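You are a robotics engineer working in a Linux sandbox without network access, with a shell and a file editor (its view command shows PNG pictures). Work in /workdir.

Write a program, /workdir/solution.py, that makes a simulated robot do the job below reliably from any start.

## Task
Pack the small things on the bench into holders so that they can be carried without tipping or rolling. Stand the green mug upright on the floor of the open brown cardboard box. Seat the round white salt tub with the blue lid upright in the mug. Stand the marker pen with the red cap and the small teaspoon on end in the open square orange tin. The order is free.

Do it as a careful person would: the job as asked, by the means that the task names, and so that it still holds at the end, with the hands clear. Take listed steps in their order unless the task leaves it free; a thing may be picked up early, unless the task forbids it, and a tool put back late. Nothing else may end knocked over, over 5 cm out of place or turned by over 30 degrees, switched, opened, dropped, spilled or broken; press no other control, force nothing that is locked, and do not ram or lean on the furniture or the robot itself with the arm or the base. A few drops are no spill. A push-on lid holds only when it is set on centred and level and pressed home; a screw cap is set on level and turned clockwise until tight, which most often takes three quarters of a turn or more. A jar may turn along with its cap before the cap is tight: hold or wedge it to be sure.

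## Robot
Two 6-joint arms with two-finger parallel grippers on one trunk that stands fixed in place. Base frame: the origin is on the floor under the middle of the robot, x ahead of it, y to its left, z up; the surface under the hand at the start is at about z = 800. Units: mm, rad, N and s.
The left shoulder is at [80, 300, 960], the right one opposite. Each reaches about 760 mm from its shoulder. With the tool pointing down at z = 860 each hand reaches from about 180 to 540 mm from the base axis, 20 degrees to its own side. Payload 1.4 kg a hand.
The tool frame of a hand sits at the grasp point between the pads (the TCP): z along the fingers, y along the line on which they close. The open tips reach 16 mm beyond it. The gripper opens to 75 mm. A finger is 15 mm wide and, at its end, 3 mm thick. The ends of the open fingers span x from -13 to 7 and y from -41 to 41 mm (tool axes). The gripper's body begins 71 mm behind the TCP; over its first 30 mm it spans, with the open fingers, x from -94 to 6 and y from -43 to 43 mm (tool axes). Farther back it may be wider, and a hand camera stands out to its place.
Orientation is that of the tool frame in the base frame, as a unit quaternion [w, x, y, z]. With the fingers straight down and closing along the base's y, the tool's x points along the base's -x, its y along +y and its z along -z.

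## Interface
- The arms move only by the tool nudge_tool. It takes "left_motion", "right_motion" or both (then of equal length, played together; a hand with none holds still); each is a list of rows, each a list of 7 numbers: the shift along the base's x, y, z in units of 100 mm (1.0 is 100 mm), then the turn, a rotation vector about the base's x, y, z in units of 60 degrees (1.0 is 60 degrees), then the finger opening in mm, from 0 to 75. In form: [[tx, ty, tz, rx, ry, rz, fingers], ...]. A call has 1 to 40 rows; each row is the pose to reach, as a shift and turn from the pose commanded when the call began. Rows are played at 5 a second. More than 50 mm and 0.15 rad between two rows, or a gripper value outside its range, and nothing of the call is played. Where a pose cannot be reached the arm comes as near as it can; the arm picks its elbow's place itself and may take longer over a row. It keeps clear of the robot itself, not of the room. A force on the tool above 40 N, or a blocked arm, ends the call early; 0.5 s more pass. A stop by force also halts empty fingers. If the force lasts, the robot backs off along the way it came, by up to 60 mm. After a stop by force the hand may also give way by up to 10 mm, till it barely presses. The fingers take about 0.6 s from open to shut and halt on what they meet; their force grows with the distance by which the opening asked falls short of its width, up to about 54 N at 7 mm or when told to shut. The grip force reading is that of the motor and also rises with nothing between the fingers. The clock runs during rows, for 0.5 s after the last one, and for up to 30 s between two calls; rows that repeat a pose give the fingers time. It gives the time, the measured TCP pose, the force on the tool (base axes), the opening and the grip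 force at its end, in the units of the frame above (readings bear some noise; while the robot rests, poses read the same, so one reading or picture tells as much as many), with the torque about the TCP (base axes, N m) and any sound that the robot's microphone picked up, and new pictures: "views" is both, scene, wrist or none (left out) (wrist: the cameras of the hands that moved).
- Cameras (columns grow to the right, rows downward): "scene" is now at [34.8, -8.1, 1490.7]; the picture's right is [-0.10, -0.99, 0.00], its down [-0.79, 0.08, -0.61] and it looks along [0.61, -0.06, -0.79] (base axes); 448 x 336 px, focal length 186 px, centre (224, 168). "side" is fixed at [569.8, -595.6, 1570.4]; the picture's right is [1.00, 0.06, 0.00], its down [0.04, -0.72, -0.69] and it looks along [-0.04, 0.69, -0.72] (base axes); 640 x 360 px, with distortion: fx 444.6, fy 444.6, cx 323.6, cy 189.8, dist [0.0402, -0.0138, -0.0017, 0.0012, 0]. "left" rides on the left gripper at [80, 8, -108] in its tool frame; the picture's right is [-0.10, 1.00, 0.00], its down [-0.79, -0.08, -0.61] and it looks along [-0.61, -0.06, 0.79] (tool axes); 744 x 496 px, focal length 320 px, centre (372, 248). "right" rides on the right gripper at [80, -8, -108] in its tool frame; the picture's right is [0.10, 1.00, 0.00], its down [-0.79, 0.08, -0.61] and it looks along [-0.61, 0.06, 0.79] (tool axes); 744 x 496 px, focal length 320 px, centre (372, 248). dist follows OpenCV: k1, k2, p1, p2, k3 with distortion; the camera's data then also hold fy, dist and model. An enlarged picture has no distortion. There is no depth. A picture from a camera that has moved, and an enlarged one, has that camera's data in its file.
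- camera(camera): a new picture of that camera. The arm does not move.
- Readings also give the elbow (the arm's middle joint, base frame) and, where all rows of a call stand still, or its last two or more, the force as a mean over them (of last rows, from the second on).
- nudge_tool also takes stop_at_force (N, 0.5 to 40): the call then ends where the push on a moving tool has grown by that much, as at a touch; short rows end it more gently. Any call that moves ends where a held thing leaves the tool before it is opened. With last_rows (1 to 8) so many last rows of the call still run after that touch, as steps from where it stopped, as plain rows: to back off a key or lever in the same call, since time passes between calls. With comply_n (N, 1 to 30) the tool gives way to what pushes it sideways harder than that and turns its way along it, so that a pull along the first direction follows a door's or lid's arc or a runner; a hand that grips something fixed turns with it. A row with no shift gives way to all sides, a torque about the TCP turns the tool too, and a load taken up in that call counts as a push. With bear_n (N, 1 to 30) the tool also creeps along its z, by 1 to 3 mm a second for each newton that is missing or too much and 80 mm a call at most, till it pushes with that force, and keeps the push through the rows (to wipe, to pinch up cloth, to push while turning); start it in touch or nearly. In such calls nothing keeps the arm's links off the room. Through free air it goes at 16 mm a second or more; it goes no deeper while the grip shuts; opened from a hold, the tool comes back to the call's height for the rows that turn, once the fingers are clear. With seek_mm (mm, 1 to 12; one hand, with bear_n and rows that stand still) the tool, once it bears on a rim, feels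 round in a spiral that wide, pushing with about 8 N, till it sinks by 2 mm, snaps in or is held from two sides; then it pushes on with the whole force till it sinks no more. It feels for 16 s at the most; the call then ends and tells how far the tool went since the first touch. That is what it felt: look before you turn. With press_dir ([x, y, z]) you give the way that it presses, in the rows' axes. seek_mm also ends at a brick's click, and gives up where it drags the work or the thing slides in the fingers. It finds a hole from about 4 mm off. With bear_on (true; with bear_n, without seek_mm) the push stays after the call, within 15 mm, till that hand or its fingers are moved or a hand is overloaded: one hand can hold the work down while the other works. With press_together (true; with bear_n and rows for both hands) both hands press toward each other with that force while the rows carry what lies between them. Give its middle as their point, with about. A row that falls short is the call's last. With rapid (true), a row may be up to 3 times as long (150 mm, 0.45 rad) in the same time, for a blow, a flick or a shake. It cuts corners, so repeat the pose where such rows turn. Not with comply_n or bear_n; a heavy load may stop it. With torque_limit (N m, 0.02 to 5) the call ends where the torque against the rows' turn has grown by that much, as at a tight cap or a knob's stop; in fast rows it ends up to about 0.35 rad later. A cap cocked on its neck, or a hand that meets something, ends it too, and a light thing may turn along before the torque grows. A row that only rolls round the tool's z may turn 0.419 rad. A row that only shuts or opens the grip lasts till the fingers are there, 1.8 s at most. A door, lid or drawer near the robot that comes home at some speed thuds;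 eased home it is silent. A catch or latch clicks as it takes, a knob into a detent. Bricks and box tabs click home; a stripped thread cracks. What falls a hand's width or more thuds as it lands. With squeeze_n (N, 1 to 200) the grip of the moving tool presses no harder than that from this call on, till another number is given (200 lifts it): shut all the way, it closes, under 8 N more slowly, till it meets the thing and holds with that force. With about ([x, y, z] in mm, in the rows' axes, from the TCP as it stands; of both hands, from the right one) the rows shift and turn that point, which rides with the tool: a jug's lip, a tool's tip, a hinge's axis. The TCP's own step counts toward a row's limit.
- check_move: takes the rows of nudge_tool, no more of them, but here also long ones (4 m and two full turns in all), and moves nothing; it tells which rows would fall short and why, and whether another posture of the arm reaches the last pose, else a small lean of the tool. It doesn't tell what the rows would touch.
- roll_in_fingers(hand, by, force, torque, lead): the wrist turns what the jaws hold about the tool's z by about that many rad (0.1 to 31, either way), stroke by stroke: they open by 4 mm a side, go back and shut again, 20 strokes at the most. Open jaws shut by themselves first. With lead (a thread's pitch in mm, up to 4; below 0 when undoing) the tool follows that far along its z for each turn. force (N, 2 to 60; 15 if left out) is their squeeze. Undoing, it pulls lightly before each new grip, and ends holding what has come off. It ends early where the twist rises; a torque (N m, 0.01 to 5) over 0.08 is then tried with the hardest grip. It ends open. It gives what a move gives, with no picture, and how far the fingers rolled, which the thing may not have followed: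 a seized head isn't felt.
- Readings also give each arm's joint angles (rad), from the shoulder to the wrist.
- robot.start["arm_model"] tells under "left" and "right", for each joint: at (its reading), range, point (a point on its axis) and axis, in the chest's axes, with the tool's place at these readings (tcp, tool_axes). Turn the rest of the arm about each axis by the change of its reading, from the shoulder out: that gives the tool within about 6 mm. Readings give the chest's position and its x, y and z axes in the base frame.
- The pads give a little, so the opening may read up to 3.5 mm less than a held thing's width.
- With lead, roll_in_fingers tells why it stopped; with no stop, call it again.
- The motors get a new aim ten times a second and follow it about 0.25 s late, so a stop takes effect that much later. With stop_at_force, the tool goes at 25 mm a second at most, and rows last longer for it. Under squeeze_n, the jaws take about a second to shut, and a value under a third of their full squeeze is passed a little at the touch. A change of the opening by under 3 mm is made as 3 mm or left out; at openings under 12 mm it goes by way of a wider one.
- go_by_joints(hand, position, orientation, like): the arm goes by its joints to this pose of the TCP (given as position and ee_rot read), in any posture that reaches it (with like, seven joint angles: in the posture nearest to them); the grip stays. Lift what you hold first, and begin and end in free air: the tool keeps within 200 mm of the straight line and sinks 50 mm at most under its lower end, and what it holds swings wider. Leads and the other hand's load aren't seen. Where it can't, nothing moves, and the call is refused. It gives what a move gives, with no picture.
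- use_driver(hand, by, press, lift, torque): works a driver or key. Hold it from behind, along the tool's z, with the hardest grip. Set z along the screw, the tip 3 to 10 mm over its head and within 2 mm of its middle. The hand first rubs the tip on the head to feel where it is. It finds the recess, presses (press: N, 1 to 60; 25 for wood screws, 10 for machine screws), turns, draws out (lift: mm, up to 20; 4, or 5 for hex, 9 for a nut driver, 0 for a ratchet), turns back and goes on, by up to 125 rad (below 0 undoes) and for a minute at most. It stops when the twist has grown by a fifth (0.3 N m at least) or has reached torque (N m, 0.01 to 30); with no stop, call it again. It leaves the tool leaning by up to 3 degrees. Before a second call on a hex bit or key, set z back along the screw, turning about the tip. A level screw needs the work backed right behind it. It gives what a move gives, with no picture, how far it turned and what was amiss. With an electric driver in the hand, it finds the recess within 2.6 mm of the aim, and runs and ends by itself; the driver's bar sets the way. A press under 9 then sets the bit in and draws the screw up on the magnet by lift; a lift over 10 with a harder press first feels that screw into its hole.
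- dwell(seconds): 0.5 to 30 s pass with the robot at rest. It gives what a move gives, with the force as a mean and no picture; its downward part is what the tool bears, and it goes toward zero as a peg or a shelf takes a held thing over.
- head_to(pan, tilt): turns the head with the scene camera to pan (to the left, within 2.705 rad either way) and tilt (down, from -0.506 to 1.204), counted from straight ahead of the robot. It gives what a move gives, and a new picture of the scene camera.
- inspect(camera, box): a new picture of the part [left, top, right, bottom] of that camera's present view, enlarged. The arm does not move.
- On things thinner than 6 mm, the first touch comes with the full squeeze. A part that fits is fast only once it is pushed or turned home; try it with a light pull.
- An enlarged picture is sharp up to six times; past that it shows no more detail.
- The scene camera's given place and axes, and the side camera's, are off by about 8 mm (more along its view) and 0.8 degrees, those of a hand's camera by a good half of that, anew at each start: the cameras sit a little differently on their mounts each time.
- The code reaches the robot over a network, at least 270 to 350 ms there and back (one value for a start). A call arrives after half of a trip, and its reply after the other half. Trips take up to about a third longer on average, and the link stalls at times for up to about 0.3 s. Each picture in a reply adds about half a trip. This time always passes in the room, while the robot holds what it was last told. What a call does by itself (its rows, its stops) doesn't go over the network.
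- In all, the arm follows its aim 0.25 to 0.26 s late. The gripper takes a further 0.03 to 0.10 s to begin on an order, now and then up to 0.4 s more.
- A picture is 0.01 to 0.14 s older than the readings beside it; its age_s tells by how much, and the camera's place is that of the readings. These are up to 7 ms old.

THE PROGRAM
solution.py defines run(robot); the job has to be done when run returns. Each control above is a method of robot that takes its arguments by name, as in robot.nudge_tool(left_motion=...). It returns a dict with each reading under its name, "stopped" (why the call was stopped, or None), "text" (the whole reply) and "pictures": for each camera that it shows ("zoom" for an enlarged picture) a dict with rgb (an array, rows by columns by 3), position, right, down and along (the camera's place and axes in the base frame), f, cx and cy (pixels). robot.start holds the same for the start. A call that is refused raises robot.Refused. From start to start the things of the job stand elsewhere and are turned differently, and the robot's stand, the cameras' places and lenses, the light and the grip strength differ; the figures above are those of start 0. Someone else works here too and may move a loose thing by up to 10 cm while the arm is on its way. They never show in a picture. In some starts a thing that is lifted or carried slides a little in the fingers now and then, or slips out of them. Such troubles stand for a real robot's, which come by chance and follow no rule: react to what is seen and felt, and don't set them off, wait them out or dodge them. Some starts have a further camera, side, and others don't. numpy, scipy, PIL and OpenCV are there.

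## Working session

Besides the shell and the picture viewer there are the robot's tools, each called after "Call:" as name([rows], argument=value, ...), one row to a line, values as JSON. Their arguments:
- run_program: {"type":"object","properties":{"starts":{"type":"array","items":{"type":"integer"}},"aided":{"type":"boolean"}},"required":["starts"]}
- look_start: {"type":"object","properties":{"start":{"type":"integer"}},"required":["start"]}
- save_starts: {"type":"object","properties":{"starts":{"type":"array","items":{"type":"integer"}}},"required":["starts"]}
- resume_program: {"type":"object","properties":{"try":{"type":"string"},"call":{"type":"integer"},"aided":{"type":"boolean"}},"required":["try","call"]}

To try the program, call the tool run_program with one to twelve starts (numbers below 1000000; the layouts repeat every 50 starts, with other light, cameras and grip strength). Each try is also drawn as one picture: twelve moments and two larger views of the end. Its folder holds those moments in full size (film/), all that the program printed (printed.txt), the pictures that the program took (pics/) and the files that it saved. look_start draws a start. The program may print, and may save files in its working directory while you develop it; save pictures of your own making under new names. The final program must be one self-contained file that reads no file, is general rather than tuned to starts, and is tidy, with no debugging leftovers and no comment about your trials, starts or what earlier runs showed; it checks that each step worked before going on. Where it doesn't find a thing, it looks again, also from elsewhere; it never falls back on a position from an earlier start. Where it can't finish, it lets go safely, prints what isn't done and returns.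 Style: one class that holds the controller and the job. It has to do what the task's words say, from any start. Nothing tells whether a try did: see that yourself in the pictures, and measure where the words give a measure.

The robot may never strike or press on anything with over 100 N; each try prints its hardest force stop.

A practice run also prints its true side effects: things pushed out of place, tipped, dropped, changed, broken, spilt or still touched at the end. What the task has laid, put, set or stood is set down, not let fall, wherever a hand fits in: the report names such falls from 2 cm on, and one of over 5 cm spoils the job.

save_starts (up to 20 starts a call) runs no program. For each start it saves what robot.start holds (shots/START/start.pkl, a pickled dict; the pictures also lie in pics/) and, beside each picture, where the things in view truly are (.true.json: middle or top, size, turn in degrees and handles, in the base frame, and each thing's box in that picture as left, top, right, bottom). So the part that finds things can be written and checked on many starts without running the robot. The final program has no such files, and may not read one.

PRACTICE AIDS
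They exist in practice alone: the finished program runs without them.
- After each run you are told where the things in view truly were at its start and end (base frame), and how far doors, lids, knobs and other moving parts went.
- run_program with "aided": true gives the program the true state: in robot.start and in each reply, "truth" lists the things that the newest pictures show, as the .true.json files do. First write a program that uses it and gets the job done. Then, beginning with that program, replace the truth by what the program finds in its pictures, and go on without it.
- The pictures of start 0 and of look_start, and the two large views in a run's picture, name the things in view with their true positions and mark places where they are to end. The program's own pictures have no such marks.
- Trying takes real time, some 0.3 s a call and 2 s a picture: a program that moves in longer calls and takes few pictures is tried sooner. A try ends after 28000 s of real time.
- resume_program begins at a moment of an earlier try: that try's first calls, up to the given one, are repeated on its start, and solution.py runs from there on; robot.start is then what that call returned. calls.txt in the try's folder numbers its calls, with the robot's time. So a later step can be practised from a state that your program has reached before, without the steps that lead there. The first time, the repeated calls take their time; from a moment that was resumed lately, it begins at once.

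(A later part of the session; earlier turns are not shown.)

```bash
cd /workdir; mkdir -p dev; cat > dev/lay.py <<'E'
import json,glob,pickle,sys,os
names=['mug','box for folded bags','salt tub','marker pen','black tea tin','teaspoon']
def truth(s):
    T={}
    for f in glob.glob(f'/workdir/shots/{s}/pics/*.true.json'):
        for t in json.load(open(f))['things']:
            T.setdefault(t['name'],t)
    return T
if __name__=='__main__':
  for s in sorted(map(int,os.listdir('/workdir/shots'))):
    T=truth(s)
    d=pickle.load(open(f'/workdir/shots/{s}/start.pkl','rb'))
    print(s,list(d['pictures']),d['left_position'],d['right_position'],d['chest position'],d['head pan, tilt'],[round(p['f']) for p in d['pictures'].values()])
    for n,t in T.items():
        if 'centre' in t and 'size' in t: print('    ',n,t['centre'],t['size'],t['yaw'],t['foot_top_z'])
E
python3 dev/lay.py | head -230
```

```text
0 ['scene', 'right', 'left', 'side'] [397.7, 300.3, 884.8] [399.2, -300.8, 884.1] [0.0, -0.2, 960.1] [-0.099, 0.915] [186, 320, 320, 445]
     mug [713.0, -25.0, 847.0] [116.0, 78.0, 95.0] 79.0 [800.0, 895.0]
     salt tub [417.0, 206.0, 861.0] [58.0, 58.0, 122.0] 164.0 [800.0, 922.0]
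     marker pen [508.0, 200.0, 809.0] [135.0, 20.0, 18.0] 112.0 [800.0, 818.0]
     black tea tin [438.0, -27.0, 856.0] [74.0, 74.0, 113.0] 5.0 [800.0, 913.0]
     teaspoon [620.0, -196.0, 807.0] [140.0, 29.0, 14.0] -168.0 [800.0, 814.0]
     box for folded bags [719.0, 260.0, 845.0] [170.0, 190.0, 90.0] -63.0 [800.0, 890.0]
     rubber stamp [680.0, -490.0, 839.0] [62.0, 32.0, 78.0] -90.0 [800.0, 878.0]
     flour scoop [810.0, -345.0, 821.0] [219.0, 75.0, 41.0] 0.0 [800.0, 841.0]
     ink pad [690.0, -620.0, 808.0] [110.0, 144.0, 16.0] -90.0 [800.0, 816.0]
1 ['scene', 'right', 'left', 'side'] [396.7, 299.4, 886.2] [397.6, -297.4, 885.4] [0.1, 0.2, 960.2] [0.136, 1.065] [232, 320, 320, 406]
     mug [590.0, -24.0, 847.0] [116.0, 78.0, 95.0] 139.0 [800.0, 895.0]
     salt tub [409.0, 190.0, 861.0] [58.0, 58.0, 122.0] 130.0 [800.0, 922.0]
     marker pen [407.0, 55.0, 809.0] [135.0, 20.0, 18.0] -137.0 [800.0, 818.0]
     black tea tin [479.0, -209.0, 856.0] [74.0, 74.0, 113.0] 165.0 [800.0, 913.0]
     teaspoon [368.0, -256.0, 807.0] [140.0, 29.0, 14.0] 116.0 [800.0, 814.0]
     box for folded bags [579.0, 283.0, 845.0] [170.0, 190.0, 90.0] -167.0 [800.0, 890.0]
     rubber stamp [580.0, -540.0, 839.0] [62.0, 32.0, 78.0] -90.0 [800.0, 878.0]
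     flour scoop [710.0, -395.0, 821.0] [219.0, 75.0, 41.0] 0.0 [800.0, 841.0]
     lid [730.0, -230.0, 809.0] [82.0, 82.0, 18.0] -90.0 [800.0, 818.0]
     ink pad [590.0, -670.0, 808.0] [110.0, 144.0, 16.0] -90.0 [800.0, 816.0]
2 ['scene', 'right', 'left', 'side'] [394.4, 301.9, 888.6] [396.0, -300.3, 884.2] [-0.1, -0.0, 960.0] [-0.07, 0.805] [201, 320, 320, 498]
     mug [722.0, -10.0, 847.0] [116.0, 78.0, 95.0] -39.0 [800.0, 895.0]
     salt tub [384.0, 176.0, 861.0] [58.0, 58.0, 122.0] 99.0 [800.0, 922.0]
     marker pen [546.0, 74.0, 809.0] [135.0, 20.0, 18.0] 43.0 [800.0, 818.0]
     black tea tin [498.0, -88.0, 856.0] [74.0, 74.0, 113.0] -171.0 [800.0, 913.0]
     teaspoon [401.0, -301.0, 807.0] [140.0, 29.0, 14.0] 13.0 [800.0, 814.0]
     box for folded bags [748.0, 195.0, 845.0] [170.0, 190.0, 90.0] -92.0 [800.0, 890.0]
     rubber stamp [680.0, -590.0, 839.0] [62.0, 32.0, 78.0] -90.0 [800.0, 878.0]
     flour scoop [810.0, -445.0, 821.0] [219.0, 75.0, 41.0] 0.0 [800.0, 841.0]
     lid [830.0, -280.0, 809.0] [82.0, 82.0, 18.0] -90.0 [800.0, 818.0]
3 ['scene', 'right', 'left', 'side'] [305.7, 298.0, 885.1] [393.7, -298.9, 884.4] [-0.3, 0.0, 960.0] [0.147, 0.812] [231, 320, 320, 411]
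     mug [763.0, -5.0, 847.0] [116.0, 78.0, 95.0] -154.0 [800.0, 895.0]
     salt tub [412.0, 265.0, 861.0] [58.0, 58.0, 122.0] 122.0 [800.0, 922.0]
     marker pen [396.0, 27.0, 809.0] [135.0, 20.0, 18.0] -42.0 [800.0, 818.0]
     black tea tin [540.0, -98.0, 856.0] [74.0, 74.0, 113.0] 117.0 [800.0, 913.0]
     teaspoon [457.0, -234.0, 807.0] [140.0, 29.0, 14.0] -37.0 [800.0, 814.0]
     box for folded bags [590.0, 336.0, 845.0] [170.0, 190.0, 90.0] 74.0 [800.0, 890.0]
     rubber stamp [680.0, -490.0, 839.0] [62.0, 32.0, 78.0] -90.0 [800.0, 878.0]
     flour scoop [810.0, -345.0, 821.0] [219.0, 75.0, 41.0] 0.0 [800.0, 841.0]
     ink pad [690.0, -620.0, 808.0] [110.0, 144.0, 16.0] -90.0 [800.0, 816.0]
4 ['scene', 'right', 'left', 'side'] [397.9, 298.9, 885.0] [395.7, -300.8, 884.7] [-0.1, -0.1, 960.1] [-0.143, 0.845] [232, 320, 320, 422]
     mug [727.0, -73.0, 847.0] [116.0, 78.0, 95.0] 27.0 [800.0, 895.0]
     salt tub [445.0, 186.0, 861.0] [58.0, 58.0, 122.0] -144.0 [800.0, 922.0]
     marker pen [337.0, 76.0, 809.0] [135.0, 20.0, 18.0] -115.0 [800.0, 818.0]
     black tea tin [443.0, 17.0, 856.0] [74.0, 74.0, 113.0] 42.0 [800.0, 913.0]
     teaspoon [510.0, -238.0, 807.0] [140.0, 29.0, 14.0] -95.0 [800.0, 814.0]
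     box for folded bags [629.0, 219.0, 845.0] [170.0, 190.0, 90.0] 5.0 [800.0, 890.0]
     rubber stamp [630.0, -540.0, 839.0] [62.0, 32.0, 78.0] -90.0 [800.0, 878.0]
     flour scoop [760.0, -395.0, 821.0] [219.0, 75.0, 41.0] 0.0 [800.0, 841.0]
     lid [780.0, -230.0, 809.0] [82.0, 82.0, 18.0] -90.0 [800.0, 818.0]
     ink pad [640.0, -670.0, 808.0] [110.0, 144.0, 16.0] -90.0 [800.0, 816.0]
5 ['scene', 'right', 'left', 'side'] [393.5, 299.4, 888.4] [397.7, -303.6, 885.8] [0.2, 0.0, 960.1] [-0.143, 1.012] [180, 320, 320, 379]
     mug [753.0, 47.0, 847.0] [116.0, 78.0, 95.0] 8.0 [800.0, 895.0]
     salt tub [409.0, 169.0, 861.0] [58.0, 58.0, 122.0] 7.0 [800.0, 922.0]
     marker pen [395.0, 21.0, 809.0] [135.0, 20.0, 18.0] 20.0 [800.0, 818.0]
     black tea tin [484.0, -229.0, 856.0] [74.0, 74.0, 113.0] -2.0 [800.0, 913.0]
     teaspoon [341.0, -314.0, 807.0] [140.0, 29.0, 14.0] 86.0 [800.0, 814.0]
     box for folded bags [627.0, 284.0, 845.0] [170.0, 190.0, 90.0] 175.0 [800.0, 890.0]
     rubber stamp [580.0, -540.0, 839.0] [62.0, 32.0, 78.0] -90.0 [800.0, 878.0]
     flour scoop [710.0, -395.0, 821.0] [219.0, 75.0, 41.0] 0.0 [800.0, 841.0]
     lid [730.0, -230.0, 809.0] [82.0, 82.0, 18.0] -90.0 [800.0, 818.0]
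     ink pad [590.0, -670.0, 808.0] [110.0, 144.0, 16.0] -90.0 [800.0, 816.0]
6 ['scene', 'right', 'left', 'side'] [393.7, 300.1, 889.4] [397.7, -301.4, 884.3] [-0.1, 0.0, 960.0] [-0.204, 0.84] [177, 320, 320, 405]
     mug [529.0, -71.0, 847.0] [116.0, 78.0, 95.0] 176.0 [800.0, 895.0]
     salt tub [399.0, 206.0, 861.0] [58.0, 58.0, 122.0] 179.0 [800.0, 922.0]
     marker pen [324.0, -137.0, 809.0] [135.0, 20.0, 18.0] 116.0 [800.0, 818.0]
     black tea tin [533.0, -201.0, 856.0] [74.0, 74.0, 113.0] -4.0 [800.0, 913.0]
     teaspoon [289.0, -346.0, 807.0] [140.0, 29.0, 14.0] -77.0 [800.0, 814.0]
     box for folded bags [541.0, 161.0, 845.0] [170.0, 190.0, 90.0] -1.0 [800.0, 890.0]
     lid [730.0, -280.0, 809.0] [82.0, 82.0, 18.0] -90.0 [800.0, 818.0]
     flour scoop [710.0, -445.0, 821.0] [219.0, 75.0, 41.0] 0.0 [800.0, 841.0]
     rubber stamp [580.0, -590.0, 839.0] [62.0, 32.0, 78.0] -90.0 [800.0, 878.0]
7 ['scene', 'right', 'left', 'side'] [403.4, 301.4, 889.3] [393.9, -302.6, 884.2] [0.0, -0.1, 959.9] [-0.066, 1.033] [170, 320, 320, 498]
     mug [765.0, -19.0, 847.0] [116.0, 78.0, 95.0] -119.0 [800.0, 895.0]
     salt tub [338.0, 289.0, 861.0] [58.0, 58.0, 122.0] -137.0 [800.0, 922.0]
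     marker pen [442.0, 71.0, 809.0] [135.0, 20.0, 18.0] 26.0 [800.0, 818.0]
     black tea tin [542.0, -67.0, 856.0] [74.0, 74.0, 113.0] -2.0 [800.0, 913.0]
     teaspoon [383.0, -77.0, 807.0] [140.0, 29.0, 14.0] -99.0 [800.0, 814.0]
     rubber stamp [630.0, -490.0, 839.0] [62.0, 32.0, 78.0] -90.0 [800.0, 878.0]
     box for folded bags [734.0, 351.0, 845.0] [170.0, 190.0, 90.0] 163.0 [800.0, 890.0]
     flour scoop [760.0, -345.0, 821.0] [219.0, 75.0, 41.0] 0.0 [800.0, 841.0]
     ink pad [640.0, -620.0, 808.0] [110.0, 144.0, 16.0] -90.0 [800.0, 816.0]
     lid [780.0, -180.0, 809.0] [82.0, 82.0, 18.0] -90.0 [800.0, 818.0]
8 ['scene', 'right', 'left', 'side'] [496.1, 301.6, 885.1] [399.0, -300.0, 884.9] [0.1, -0.1, 959.9] [-0.103, 1.049] [214, 320, 320, 372]
     mug [619.0, 87.0, 847.0] [116.0, 78.0, 95.0] 28.0 [800.0, 895.0]
     salt tub [369.0, 247.0, 861.0] [58.0, 58.0, 122.0] -39.0 [800.0, 922.0]
     marker pen [351.0, 7.0, 809.0] [135.0, 20.0, 18.0] 5.0 [800.0, 818.0]
     black tea tin [501.0, -74.0, 856.0] [74.0, 74.0, 113.0] 34.0 [800.0, 913.0]
     teaspoon [348.0, -197.0, 807.0] [140.0, 29.0, 14.0] -115.0 [800.0, 814.0]
     box for folded bags [638.0, 260.0, 845.0] [170.0, 190.0, 90.0] 0.0 [800.0, 890.0]
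     rubber stamp [630.0, -490.0, 839.0] [62.0, 32.0, 78.0] -90.0 [800.0, 878.0]
     flour scoop [760.0, -345.0, 821.0] [219.0, 75.0, 41.0] 0.0 [800.0, 841.0]
     ink pad [640.0, -620.0, 808.0] [110.0, 144.0, 16.0] -90.0 [800.0, 816.0]
     lid [780.0, -180.0, 809.0] [82.0, 82.0, 18.0] -90.0 [800.0, 818.0]
9 ['scene', 'right', 'left', 'side'] [396.9, 299.7, 885.1] [393.9, -300.8, 884.6] [-0.1, 0.0, 960.0] [0.244, 1.114] [174, 320, 320, 394]
     mug [483.0, 4.0, 847.0] [116.0, 78.0, 95.0] 72.0 [800.0, 895.0]
     salt tub [328.0, 185.0, 861.0] [58.0, 58.0, 122.0] -29.0 [800.0, 922.0]
     marker pen [331.0, 44.0, 809.0] [135.0, 20.0, 18.0] -60.0 [800.0, 818.0]
     black tea tin [476.0, -180.0, 856.0] [74.0, 74.0, 113.0] -104.0 [800.0, 913.0]
     teaspoon [321.0, -181.0, 807.0] [140.0, 29.0, 14.0] -84.0 [800.0, 814.0]
     box for folded bags [538.0, 223.0, 845.0] [170.0, 190.0, 90.0] 60.0 [800.0, 890.0]
     rubber stamp [580.0, -540.0, 839.0] [62.0, 32.0, 78.0] -90.0 [800.0, 878.0]
     flour scoop [710.0, -395.0, 821.0] [219.0, 75.0, 41.0] 0.0 [800.0, 841.0]
     lid [730.0, -230.0, 809.0] [82.0, 82.0, 18.0] -90.0 [800.0, 818.0]
     ink pad [590.0, -670.0, 808.0] [110.0, 144.0, 16.0] -90.0 [800.0, 816.0]
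10 ['scene', 'right', 'left', 'side'] [305.8, 297.9, 884.9] [396.6, -298.2, 884.1] [0.1, 0.1, 959.9] [0.091, 0.97] [191, 320, 320, 442]
     mug [622.0, 155.0, 847.0] [116.0, 78.0, 95.0] 114.0 [800.0, 895.0]
     salt tub [394.0, 313.0, 861.0] [58.0, 58.0, 122.0] -107.0 [800.0, 922.0]
     marker pen [385.0, -39.0, 809.0] [135.0, 20.0, 18.0] -147.0 [800.0, 818.0]
     black tea tin [486.0, 90.0, 856.0] [74.0, 74.0, 113.0] 60.0 [800.0, 913.0]
     teaspoon [474.0, -289.0, 807.0] [140.0, 29.0, 14.0] -23.0 [800.0, 814.0]
     rubber stamp [630.0, -490.0, 839.0] [62.0, 32.0, 78.0] -90.0 [800.0, 878.0]
     flour scoop [760.0, -345.0, 821.0] [219.0, 75.0, 41.0] 0.0 [800.0, 841.0]
     box for folded bags [664.0, 390.0, 845.0] [170.0, 190.0, 90.0] 10.0 [800.0, 890.0]
     ink pad [640.0, -620.0, 808.0] [110.0, 144.0, 16.0] -90.0 [800.0, 816.0]
     lid [780.0, -180.0, 809.0] [82.0, 82.0, 18.0] -90.0 [800.0, 818.0]
11 ['scene', 'right', 'left', 'side'] [306.8, 302.5, 884.8] [397.2, -299.8, 884.0] [-0.2, -0.2, 960.0] [0.082, 0.785] [231, 320, 320, 363]
     mug [664.0, 150.0, 847.0] [116.0, 78.0, 95.0] 139.0 [800.0, 895.0]
     salt tub [461.0, 367.0, 861.0] [58.0, 58.0, 122.0] 137.0 [800.0, 922.0]
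     marker pen [415.0, 64.0, 809.0] [135.0, 20.0, 18.0] -104.0 [800.0, 818.0]
     black tea tin [541.0, -109.0, 856.0] [74.0, 74.0, 113.0] -65.0 [800.0, 913.0]
     teaspoon [539.0, -250.0, 807.0] [140.0, 29.0, 14.0] 70.0 [800.0, 814.0]
     rubber stamp [630.0, -490.0, 839.0] [62.0, 32.0, 78.0] -90.0 [800.0, 878.0]
     box for folded bags [649.0, 361.0, 845.0] [170.0, 190.0, 90.0] -75.0 [800.0, 890.0]
     flour scoop [760.0, -345.0, 821.0] [219.0, 75.0, 41.0] 0.0 [800.0, 841.0]
     ink pad [640.0, -620.0, 808.0] [110.0, 144.0, 16.0] -90.0 [800.0, 816.0]
     lid [780.0, -180.0, 809.0] [82.0, 82.0, 18.0] -90.0 [800.0, 818.0]
12 ['scene', 'right', 'left', 'side'] [398.2, 302.0, 884.1] [397.8, -302.5, 883.6] [-0.1, 0.1, 959.9] [0.0, 0.876] [173, 320, 320, 482]
     mug [603.0, 105.0, 847.0] [116.0, 78.0, 95.0] 63.0 [800.0, 895.0]
     salt tub [353.0, 156.0, 861.0] [58.0, 58.0, 122.0] -31.0 [800.0, 922.0]
     marker pen [368.0, -55.0, 809.0] [135.0, 20.0, 18.0] -65.0 [800.0, 818.0]
     black tea tin [532.0, -234.0, 856.0] [74.0, 74.0, 113.0] -69.0 [800.0, 913.0]
     teaspoon [394.0, -176.0, 807.0] [140.0, 29.0, 14.0] -1.0 [800.0, 814.0]
     box for folded bags [547.0, 287.0, 845.0] [170.0, 190.0, 90.0] -1.0 [800.0, 890.0]
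     rubber stamp [630.0, -540.0, 839.0] [62.0, 32.0, 78.0] -90.0 [800.0, 878.0]
     flour scoop [760.0, -395.0, 821.0] [219.0, 75.0, 41.0] 0.0 [800.0, 841.0]
     lid [780.0, -230.0, 809.0] [82.0, 82.0, 18.0] -90.0 [800.0, 818.0]
     ink pad [640.0, -670.0, 808.0] [110.0, 144.0, 16.0] -90.0 [800.0, 816.0]
13 ['scene', 'right', 'left', 'side'] [397.6, 297.5, 884.6] [396.5, -301.8, 883.8] [-0.1, 0.0, 960.0] [-0.232, 1.0] [176, 320, 320, 435]
     mug [701.0, -76.0, 847.0] [116.0, 78.0, 95.0] 43.0 [800.0, 895.0]
     salt tub [443.0, 123.0, 861.0] [58.0, 58.0, 122.0] -81.0 [800.0, 922.0]
     marker pen [369.0, -101.0, 809.0] [135.0, 20.0, 18.0] -133.0 [800.0, 818.0]
     black tea tin [508.0, -115.0, 856.0] [74.0, 74.0, 113.0] -92.0 [800.0, 913.0]
     teaspoon [450.0, -340.0, 807.0] [140.0, 29.0, 14.0] 43.0 [800.0, 814.0]
     box for folded bags [686.0, 193.0, 845.0] [170.0, 190.0, 90.0] -114.0 [800.0, 890.0]
     lid [730.0, -280.0, 809.0] [82.0, 82.0, 18.0] -90.0 [800.0, 818.0]
     flour scoop [710.0, -445.0, 821.0] [219.0, 75.0, 41.0] 0.0 [800.0, 841.0]
     rubber stamp [580.0, -590.0, 839.0] [62.0, 32.0, 78.0] -90.0 [800.0, 878.0]
14 ['scene', 'right', 'left', 'side'] [397.8, 297.9, 886.0] [397.8, -299.7, 885.1] [0.2, 0.0, 959.9] [-0.171, 0.949] [226, 320, 320, 498]
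     mug [642.0, -151.0, 847.0] [116.0, 78.0, 95.0] -92.0 [800.0, 895.0]
     salt tub [268.0, 46.0, 861.0] [58.0, 58.0, 122.0] -62.0 [800.0, 922.0]
     marker pen [289.0, -77.0, 809.0] [135.0, 20.0, 18.0] -143.0 [800.0, 818.0]
     black tea tin [344.0, -211.0, 856.0] [74.0, 74.0, 113.0] 95.0 [800.0, 913.0]
     teaspoon [385.0, -350.0, 807.0] [140.0, 29.0, 14.0] -104.0 [800.0, 814.0]
     box for folded bags [537.0, 203.0, 845.0] [170.0, 190.0, 90.0] -106.0 [800.0, 890.0]
     lid [680.0, -330.0, 809.0] [82.0, 82.0, 18.0] -90.0 [800.0, 818.0]
     flour scoop [660.0, -495.0, 821.0] [219.0, 75.0, 41.0] 0.0 [800.0, 841.0]
     rubber stamp [530.0, -640.0, 839.0] [62.0, 32.0, 78.0] -90.0 [800.0, 878.0]
15 ['scene', 'right', 'left', 'side'] [399.1, 299.1, 885.0] [396.9, -299.8, 883.9] [-0.0, -0.2, 960.0] [-0.024, 0.871] [203, 320, 320, 482]
     mug [532.0, -4.0, 847.0] [116.0, 78.0, 95.0] 74.0 [800.0, 895.0]
     salt tub [426.0, 205.0, 861.0] [58.0, 58.0, 122.0] 47.0 [800.0, 922.0]
     marker pen [372.0, 44.0, 809.0] [135.0, 20.0, 18.0] 11.0 [800.0, 818.0]
     black tea tin [545.0, -161.0, 856.0] [74.0, 74.0, 113.0] 35.0 [800.0, 913.0]
     teaspoon [337.0, -234.0, 807.0] [140.0, 29.0, 14.0] 53.0 [800.0, 814.0]
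     box for folded bags [707.0, 233.0, 845.0] [170.0, 190.0, 90.0] 176.0 [800.0, 890.0]
     lid [730.0, -280.0, 809.0] [82.0, 82.0, 18.0] -90.0 [800.0, 818.0]
     rubber stamp [580.0, -590.0, 839.0] [62.0, 32.0, 78.0] -90.0 [800.0, 878.0]
16 ['scene', 'right', 'left', 'side'] [393.5, 301.0, 891.7] [393.0, -297.9, 884.3] [-0.1, -0.0, 960.0] [0.052, 1.019] [223, 320, 320, 498]
     mug [661.0, -15.0, 847.0] [116.0, 78.0, 95.0] -33.0 [800.0, 895.0]
     salt tub [359.0, 205.0, 861.0] [58.0, 58.0, 122.0] -92.0 [800.0, 922.0]
     marker pen [483.0, 30.0, 809.0] [135.0, 20.0, 18.0] -34.0 [800.0, 818.0]
     black tea tin [432.0, -102.0, 856.0] [74.0, 74.0, 113.0] 106.0 [800.0, 913.0]
     teaspoon [450.0, -319.0, 807.0] [140.0, 29.0, 14.0] -139.0 [800.0, 814.0]
     box for folded bags [670.0, 213.0, 845.0] [170.0, 190.0, 90.0] -168.0 [800.0, 890.0]
     rubber stamp [580.0, -540.0, 839.0] [62.0, 32.0, 78.0] -90.0 [800.0, 878.0]
     flour scoop [710.0, -395.0, 821.0] [219.0, 75.0, 41.0] 0.0 [800.0, 841.0]
     lid [730.0, -230.0, 809.0] [82.0, 82.0, 18.0] -90.0 [800.0, 818.0]
     ink pad [590.0, -670.0, 808.0] [110.0, 144.0, 16.0] -90.0 [800.0, 816.0]
17 ['scene', 'right', 'left', 'side'] [497.5, 297.9, 884.0] [394.9, -297.0, 884.1] [-0.0, 0.0, 960.1] [-0.024, 1.014] [194, 320, 320, 380]
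     mug [695.0, 9.0, 847.0] [116.0, 78.0, 95.0] 120.0 [800.0, 895.0]
     salt tub [386.0, 345.0, 861.0] [58.0, 58.0, 122.0] -39.0 [800.0, 922.0]
     marker pen [329.0, 122.0, 809.0] [135.0, 20.0, 18.0] 99.0 [800.0, 818.0]
     black tea tin [553.0, -99.0, 856.0] [74.0, 74.0, 113.0] 83.0 [800.0, 913.0]
     teaspoon [341.0, -281.0, 807.0] [140.0, 29.0, 14.0] 45.0 [800.0, 814.0]
     box for folded bags [639.0, 239.0, 845.0] [170.0, 190.0, 90.0] 135.0 [800.0, 890.0]
     rubber stamp [580.0, -490.0, 839.0] [62.0, 32.0, 78.0] -90.0 [800.0, 878.0]
     flour scoop [710.0, -345.0, 821.0] [219.0, 75.0, 41.0] 0.0 [800.0, 841.0]
     lid [730.0, -180.0, 809.0] [82.0, 82.0, 18.0] -90.0 [800.0, 818.0]
     ink pad [590.0, -620.0, 808.0] [110.0, 144.0, 16.0] -90.0 [800.0, 816.0]
     cereal bowl [780.0, -510.0, 834.0] [150.0, 148.0, 68.0] -90.0 [800.0, 868.0]
18 ['scene', 'right', 'left', 'side'] [398.6, 299.0, 886.2] [393.4, -297.3, 884.3] [0.1, -0.1, 960.0] [-0.024, 0.883] [209, 320, 320, 498]
     mug [687.0, 12.0, 847.0] [116.0, 78.0, 95.0] 58.0 [800.0, 895.0]
     salt tub [359.0, 305.0, 861.0] [58.0, 58.0, 122.0] -156.0 [800.0, 922.0]
     marker pen [363.0, 120.0, 809.0] [135.0, 20.0, 18.0] -135.0 [800.0, 818.0]
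     black tea tin [625.0, -139.0, 856.0] [74.0, 74.0, 113.0] -125.0 [800.0, 913.0]
     teaspoon [452.0, -253.0, 807.0] [140.0, 29.0, 14.0] -50.0 [800.0, 814.0]
     box for folded bags [600.0, 218.0, 845.0] [170.0, 190.0, 90.0] -87.0 [800.0, 890.0]
     rubber stamp [630.0, -540.0, 839.0] [62.0, 32.0, 78.0] -90.0 [800.0, 878.0]
     flour scoop [760.0, -395.0, 821.0] [219.0, 75.0, 41.0] 0.0 [800.0, 841.0]
     lid [780.0, -230.0, 809.0] [82.0, 82.0, 18.0] -90.0 [800.0, 818.0]
     ink pad [640.0, -670.0, 808.0] [110.0, 144.0, 16.0] -90.0 [800.0, 816.0]
19 ['scene', 'right', 'left', 'side'] [399.5, 297.0, 886.2] [396.4, -299.3, 884.0] [0.0, 0.1, 960.1] [-0.01, 0.939] [219, 320, 320, 498]
     mug [687.0, -35.0, 847.0] [116.0, 78.0, 95.0] -61.0 [800.0, 895.0]
     salt tub [319.0, 235.0, 861.0] [58.0, 58.0, 122.0] -179.0 [800.0, 922.0]
     marker pen [298.0, 89.0, 809.0] [135.0, 20.0, 18.0] -122.0 [800.0, 818.0]
     black tea tin [500.0, -24.0, 856.0] [74.0, 74.0, 113.0] 10.0 [800.0, 913.0]
     teaspoon [366.0, -217.0, 807.0] [140.0, 29.0, 14.0] 80.0 [800.0, 814.0]
     box for folded bags [644.0, 210.0, 845.0] [170.0, 190.0, 90.0] 64.0 [800.0, 890.0]
     lid [730.0, -280.0, 809.0] [82.0, 82.0, 18.0] -90.0 [800.0, 818.0]
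     flour scoop [710.0, -445.0, 821.0] [219.0, 75.0, 41.0] 0.0 [800.0, 841.0]
     rubber stamp [580.0, -590.0, 839.0] [62.0, 32.0, 78.0] -90.0 [800.0, 878.0]
20 ['scene', 'right', 'left', 'side'] [393.8, 302.9, 889.0] [397.3, -302.5, 885.0] [0.1, 0.0, 959.9] [-0.093, 0.955] [197, 320, 320, 471]
     mug [752.0, -69.0, 847.0] [116.0, 78.0, 95.0] 90.0 [800.0, 895.0]
     salt tub [517.0, 250.0, 861.0] [58.0, 58.0, 122.0] -80.0 [800.0, 922.0]
     marker pen [415.0, 104.0, 809.0] [135.0, 20.0, 18.0] 9.0 [800.0, 818.0]
     black tea tin [661.0, -219.0, 856.0] [74.0, 74.0, 113.0] -4.0 [800.0, 913.0]
     teaspoon [514.0, -281.0, 807.0] [140.0, 29.0, 14.0] -158.0 [800.0, 814.0]
     box for folded bags [738.0, 298.0, 845.0] [170.0, 190.0, 90.0] 154.0 [800.0, 890.0]
     rubber stamp [680.0, -590.0, 839.0] [62.0, 32.0, 78.0] -90.0 [800.0, 878.0]
     flour scoop [810.0, -445.0, 821.0] [219.0, 75.0, 41.0] 0.0 [800.0, 841.0]
     lid [830.0, -280.0, 809.0] [82.0, 82.0, 18.0] -90.0 [800.0, 818.0]
21 ['scene', 'right', 'left', 'side'] [398.2, 301.8, 885.8] [397.8, -302.2, 884.2] [0.1, -0.1, 959.8] [-0.038, 0.998] [224, 320, 320, 449]
     mug [605.0, -38.0, 847.0] [116.0, 78.0, 95.0] -104.0 [800.0, 895.0]
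     salt tub [485.0, 311.0, 861.0] [58.0, 58.0, 122.0] 52.0 [800.0, 922.0]
     marker pen [473.0, 13.0, 809.0] [135.0, 20.0, 18.0] 4.0 [800.0, 818.0]
     black tea tin [634.0, -186.0, 856.0] [74.0, 74.0, 113.0] -87.0 [800.0, 913.0]
     teaspoon [483.0, -335.0, 807.0] [140.0, 29.0, 14.0] 155.0 [800.0, 814.0]
     box for folded bags [686.0, 336.0, 845.0] [170.0, 190.0, 90.0] 61.0 [800.0, 890.0]
     rubber stamp [680.0, -540.0, 839.0] [62.0, 32.0, 78.0] -90.0 [800.0, 878.0]Traceback (most recent call last):
  File "/workdir/dev/lay.py", line 15, in <module>
    if 'centre' in t and 'size' in t: print('    ',n,t['centre'],t['size'],t['yaw'],t['foot_top_z'])
                                      ~~~~~^^^^^^^^^^^^^^^^^^^^^^^^^^^^^^^^^^^^^^^^^^^^^^^^^^^^^^^^^
BrokenPipeError: [Errno 32] Broken pipe
```

```bash
cd /workdir; cat > dev/mont.py <<'E'
import cv2,numpy as np,sys
def mont(files,out,cols=3,w=640):
    ims=[]
    for f in files:
        im=cv2.imread(f) if isinstance(f,str) else f
        if im is None: continue
        im=cv2.resize(im,(w,int(im.shape[0]*w/im.shape[1])),interpolation=cv2.INTER_CUBIC if w>im.shape[1] else cv2.INTER_AREA)
        if isinstance(f,str): cv2.putText(im,f[-38:],(3,12),0,0.4,(0,255,255),1)
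        ims.append(im)
    h=max(i.shape[0] for i in ims)
    ims=[np.pad(i,((0,h-i.shape[0]),(0,0),(0,0))) for i in ims]
    while len(ims)%cols: ims.append(np.zeros_like(ims[0]))
    cv2.imwrite(out,np.vstack([np.hstack(ims[i:i+cols]) for i in range(0,len(ims),cols)]))
if __name__=='__main__':
    mont(sys.argv[4:],sys.argv[1],int(sys.argv[2]),int(sys.argv[3]))
E
python3 dev/mont.py /tmp/m1.png 3 640 shots/{0,1,2,3,4,5,6,7,8}/pics/000_scene.png
python3 dev/mont.py /tmp/m2.png 3 640 shots/{0,1,2,3,4,5,6,7,8,9,10,11}/pics/000_side.png
python3 dev/mont.py /tmp/m3.png 3 640 shots/{0,1,2,3,4,5}/pics/000_{left,right}.png
cd dev; python3 -c "
from lay import *
import numpy as np
A={n:[] for n in names}
for s in range(40):
    T=truth(s)
    for n in names:
        if n in T: A[n].append(T[n]['centre']+T[n]['size']+T[n]['foot_top_z'])
        else: print('missing',s,n)
for n in names:
    a=np.array(A[n]);print(n,a.min(0),a.max(0))
"
```

```text
mug [ 483. -206.  847.  116.   78.   95.  800.  895.] [804. 155. 847. 116.  78.  95. 800. 895.]
box for folded bags [503. 101. 845. 170. 190.  90. 800. 890.] [748. 390. 845. 170. 190.  90. 800. 890.]
salt tub [264.  46. 861.  58.  58. 122. 800. 922.] [524. 367. 861.  58.  58. 122. 800. 922.]
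marker pen [ 289. -149.  809.  135.   20.   18.  800.  818.] [553. 200. 809. 135.  20.  18. 800. 818.]
black tea tin [ 344. -309.  856.   74.   74.  113.  800.  913.] [661.  90. 856.  74.  74. 113. 800. 913.]
teaspoon [ 289. -470.  807.  140.   29.   14.  800.  814.] [620. -41. 807. 140.  29.  14. 800. 814.]
```

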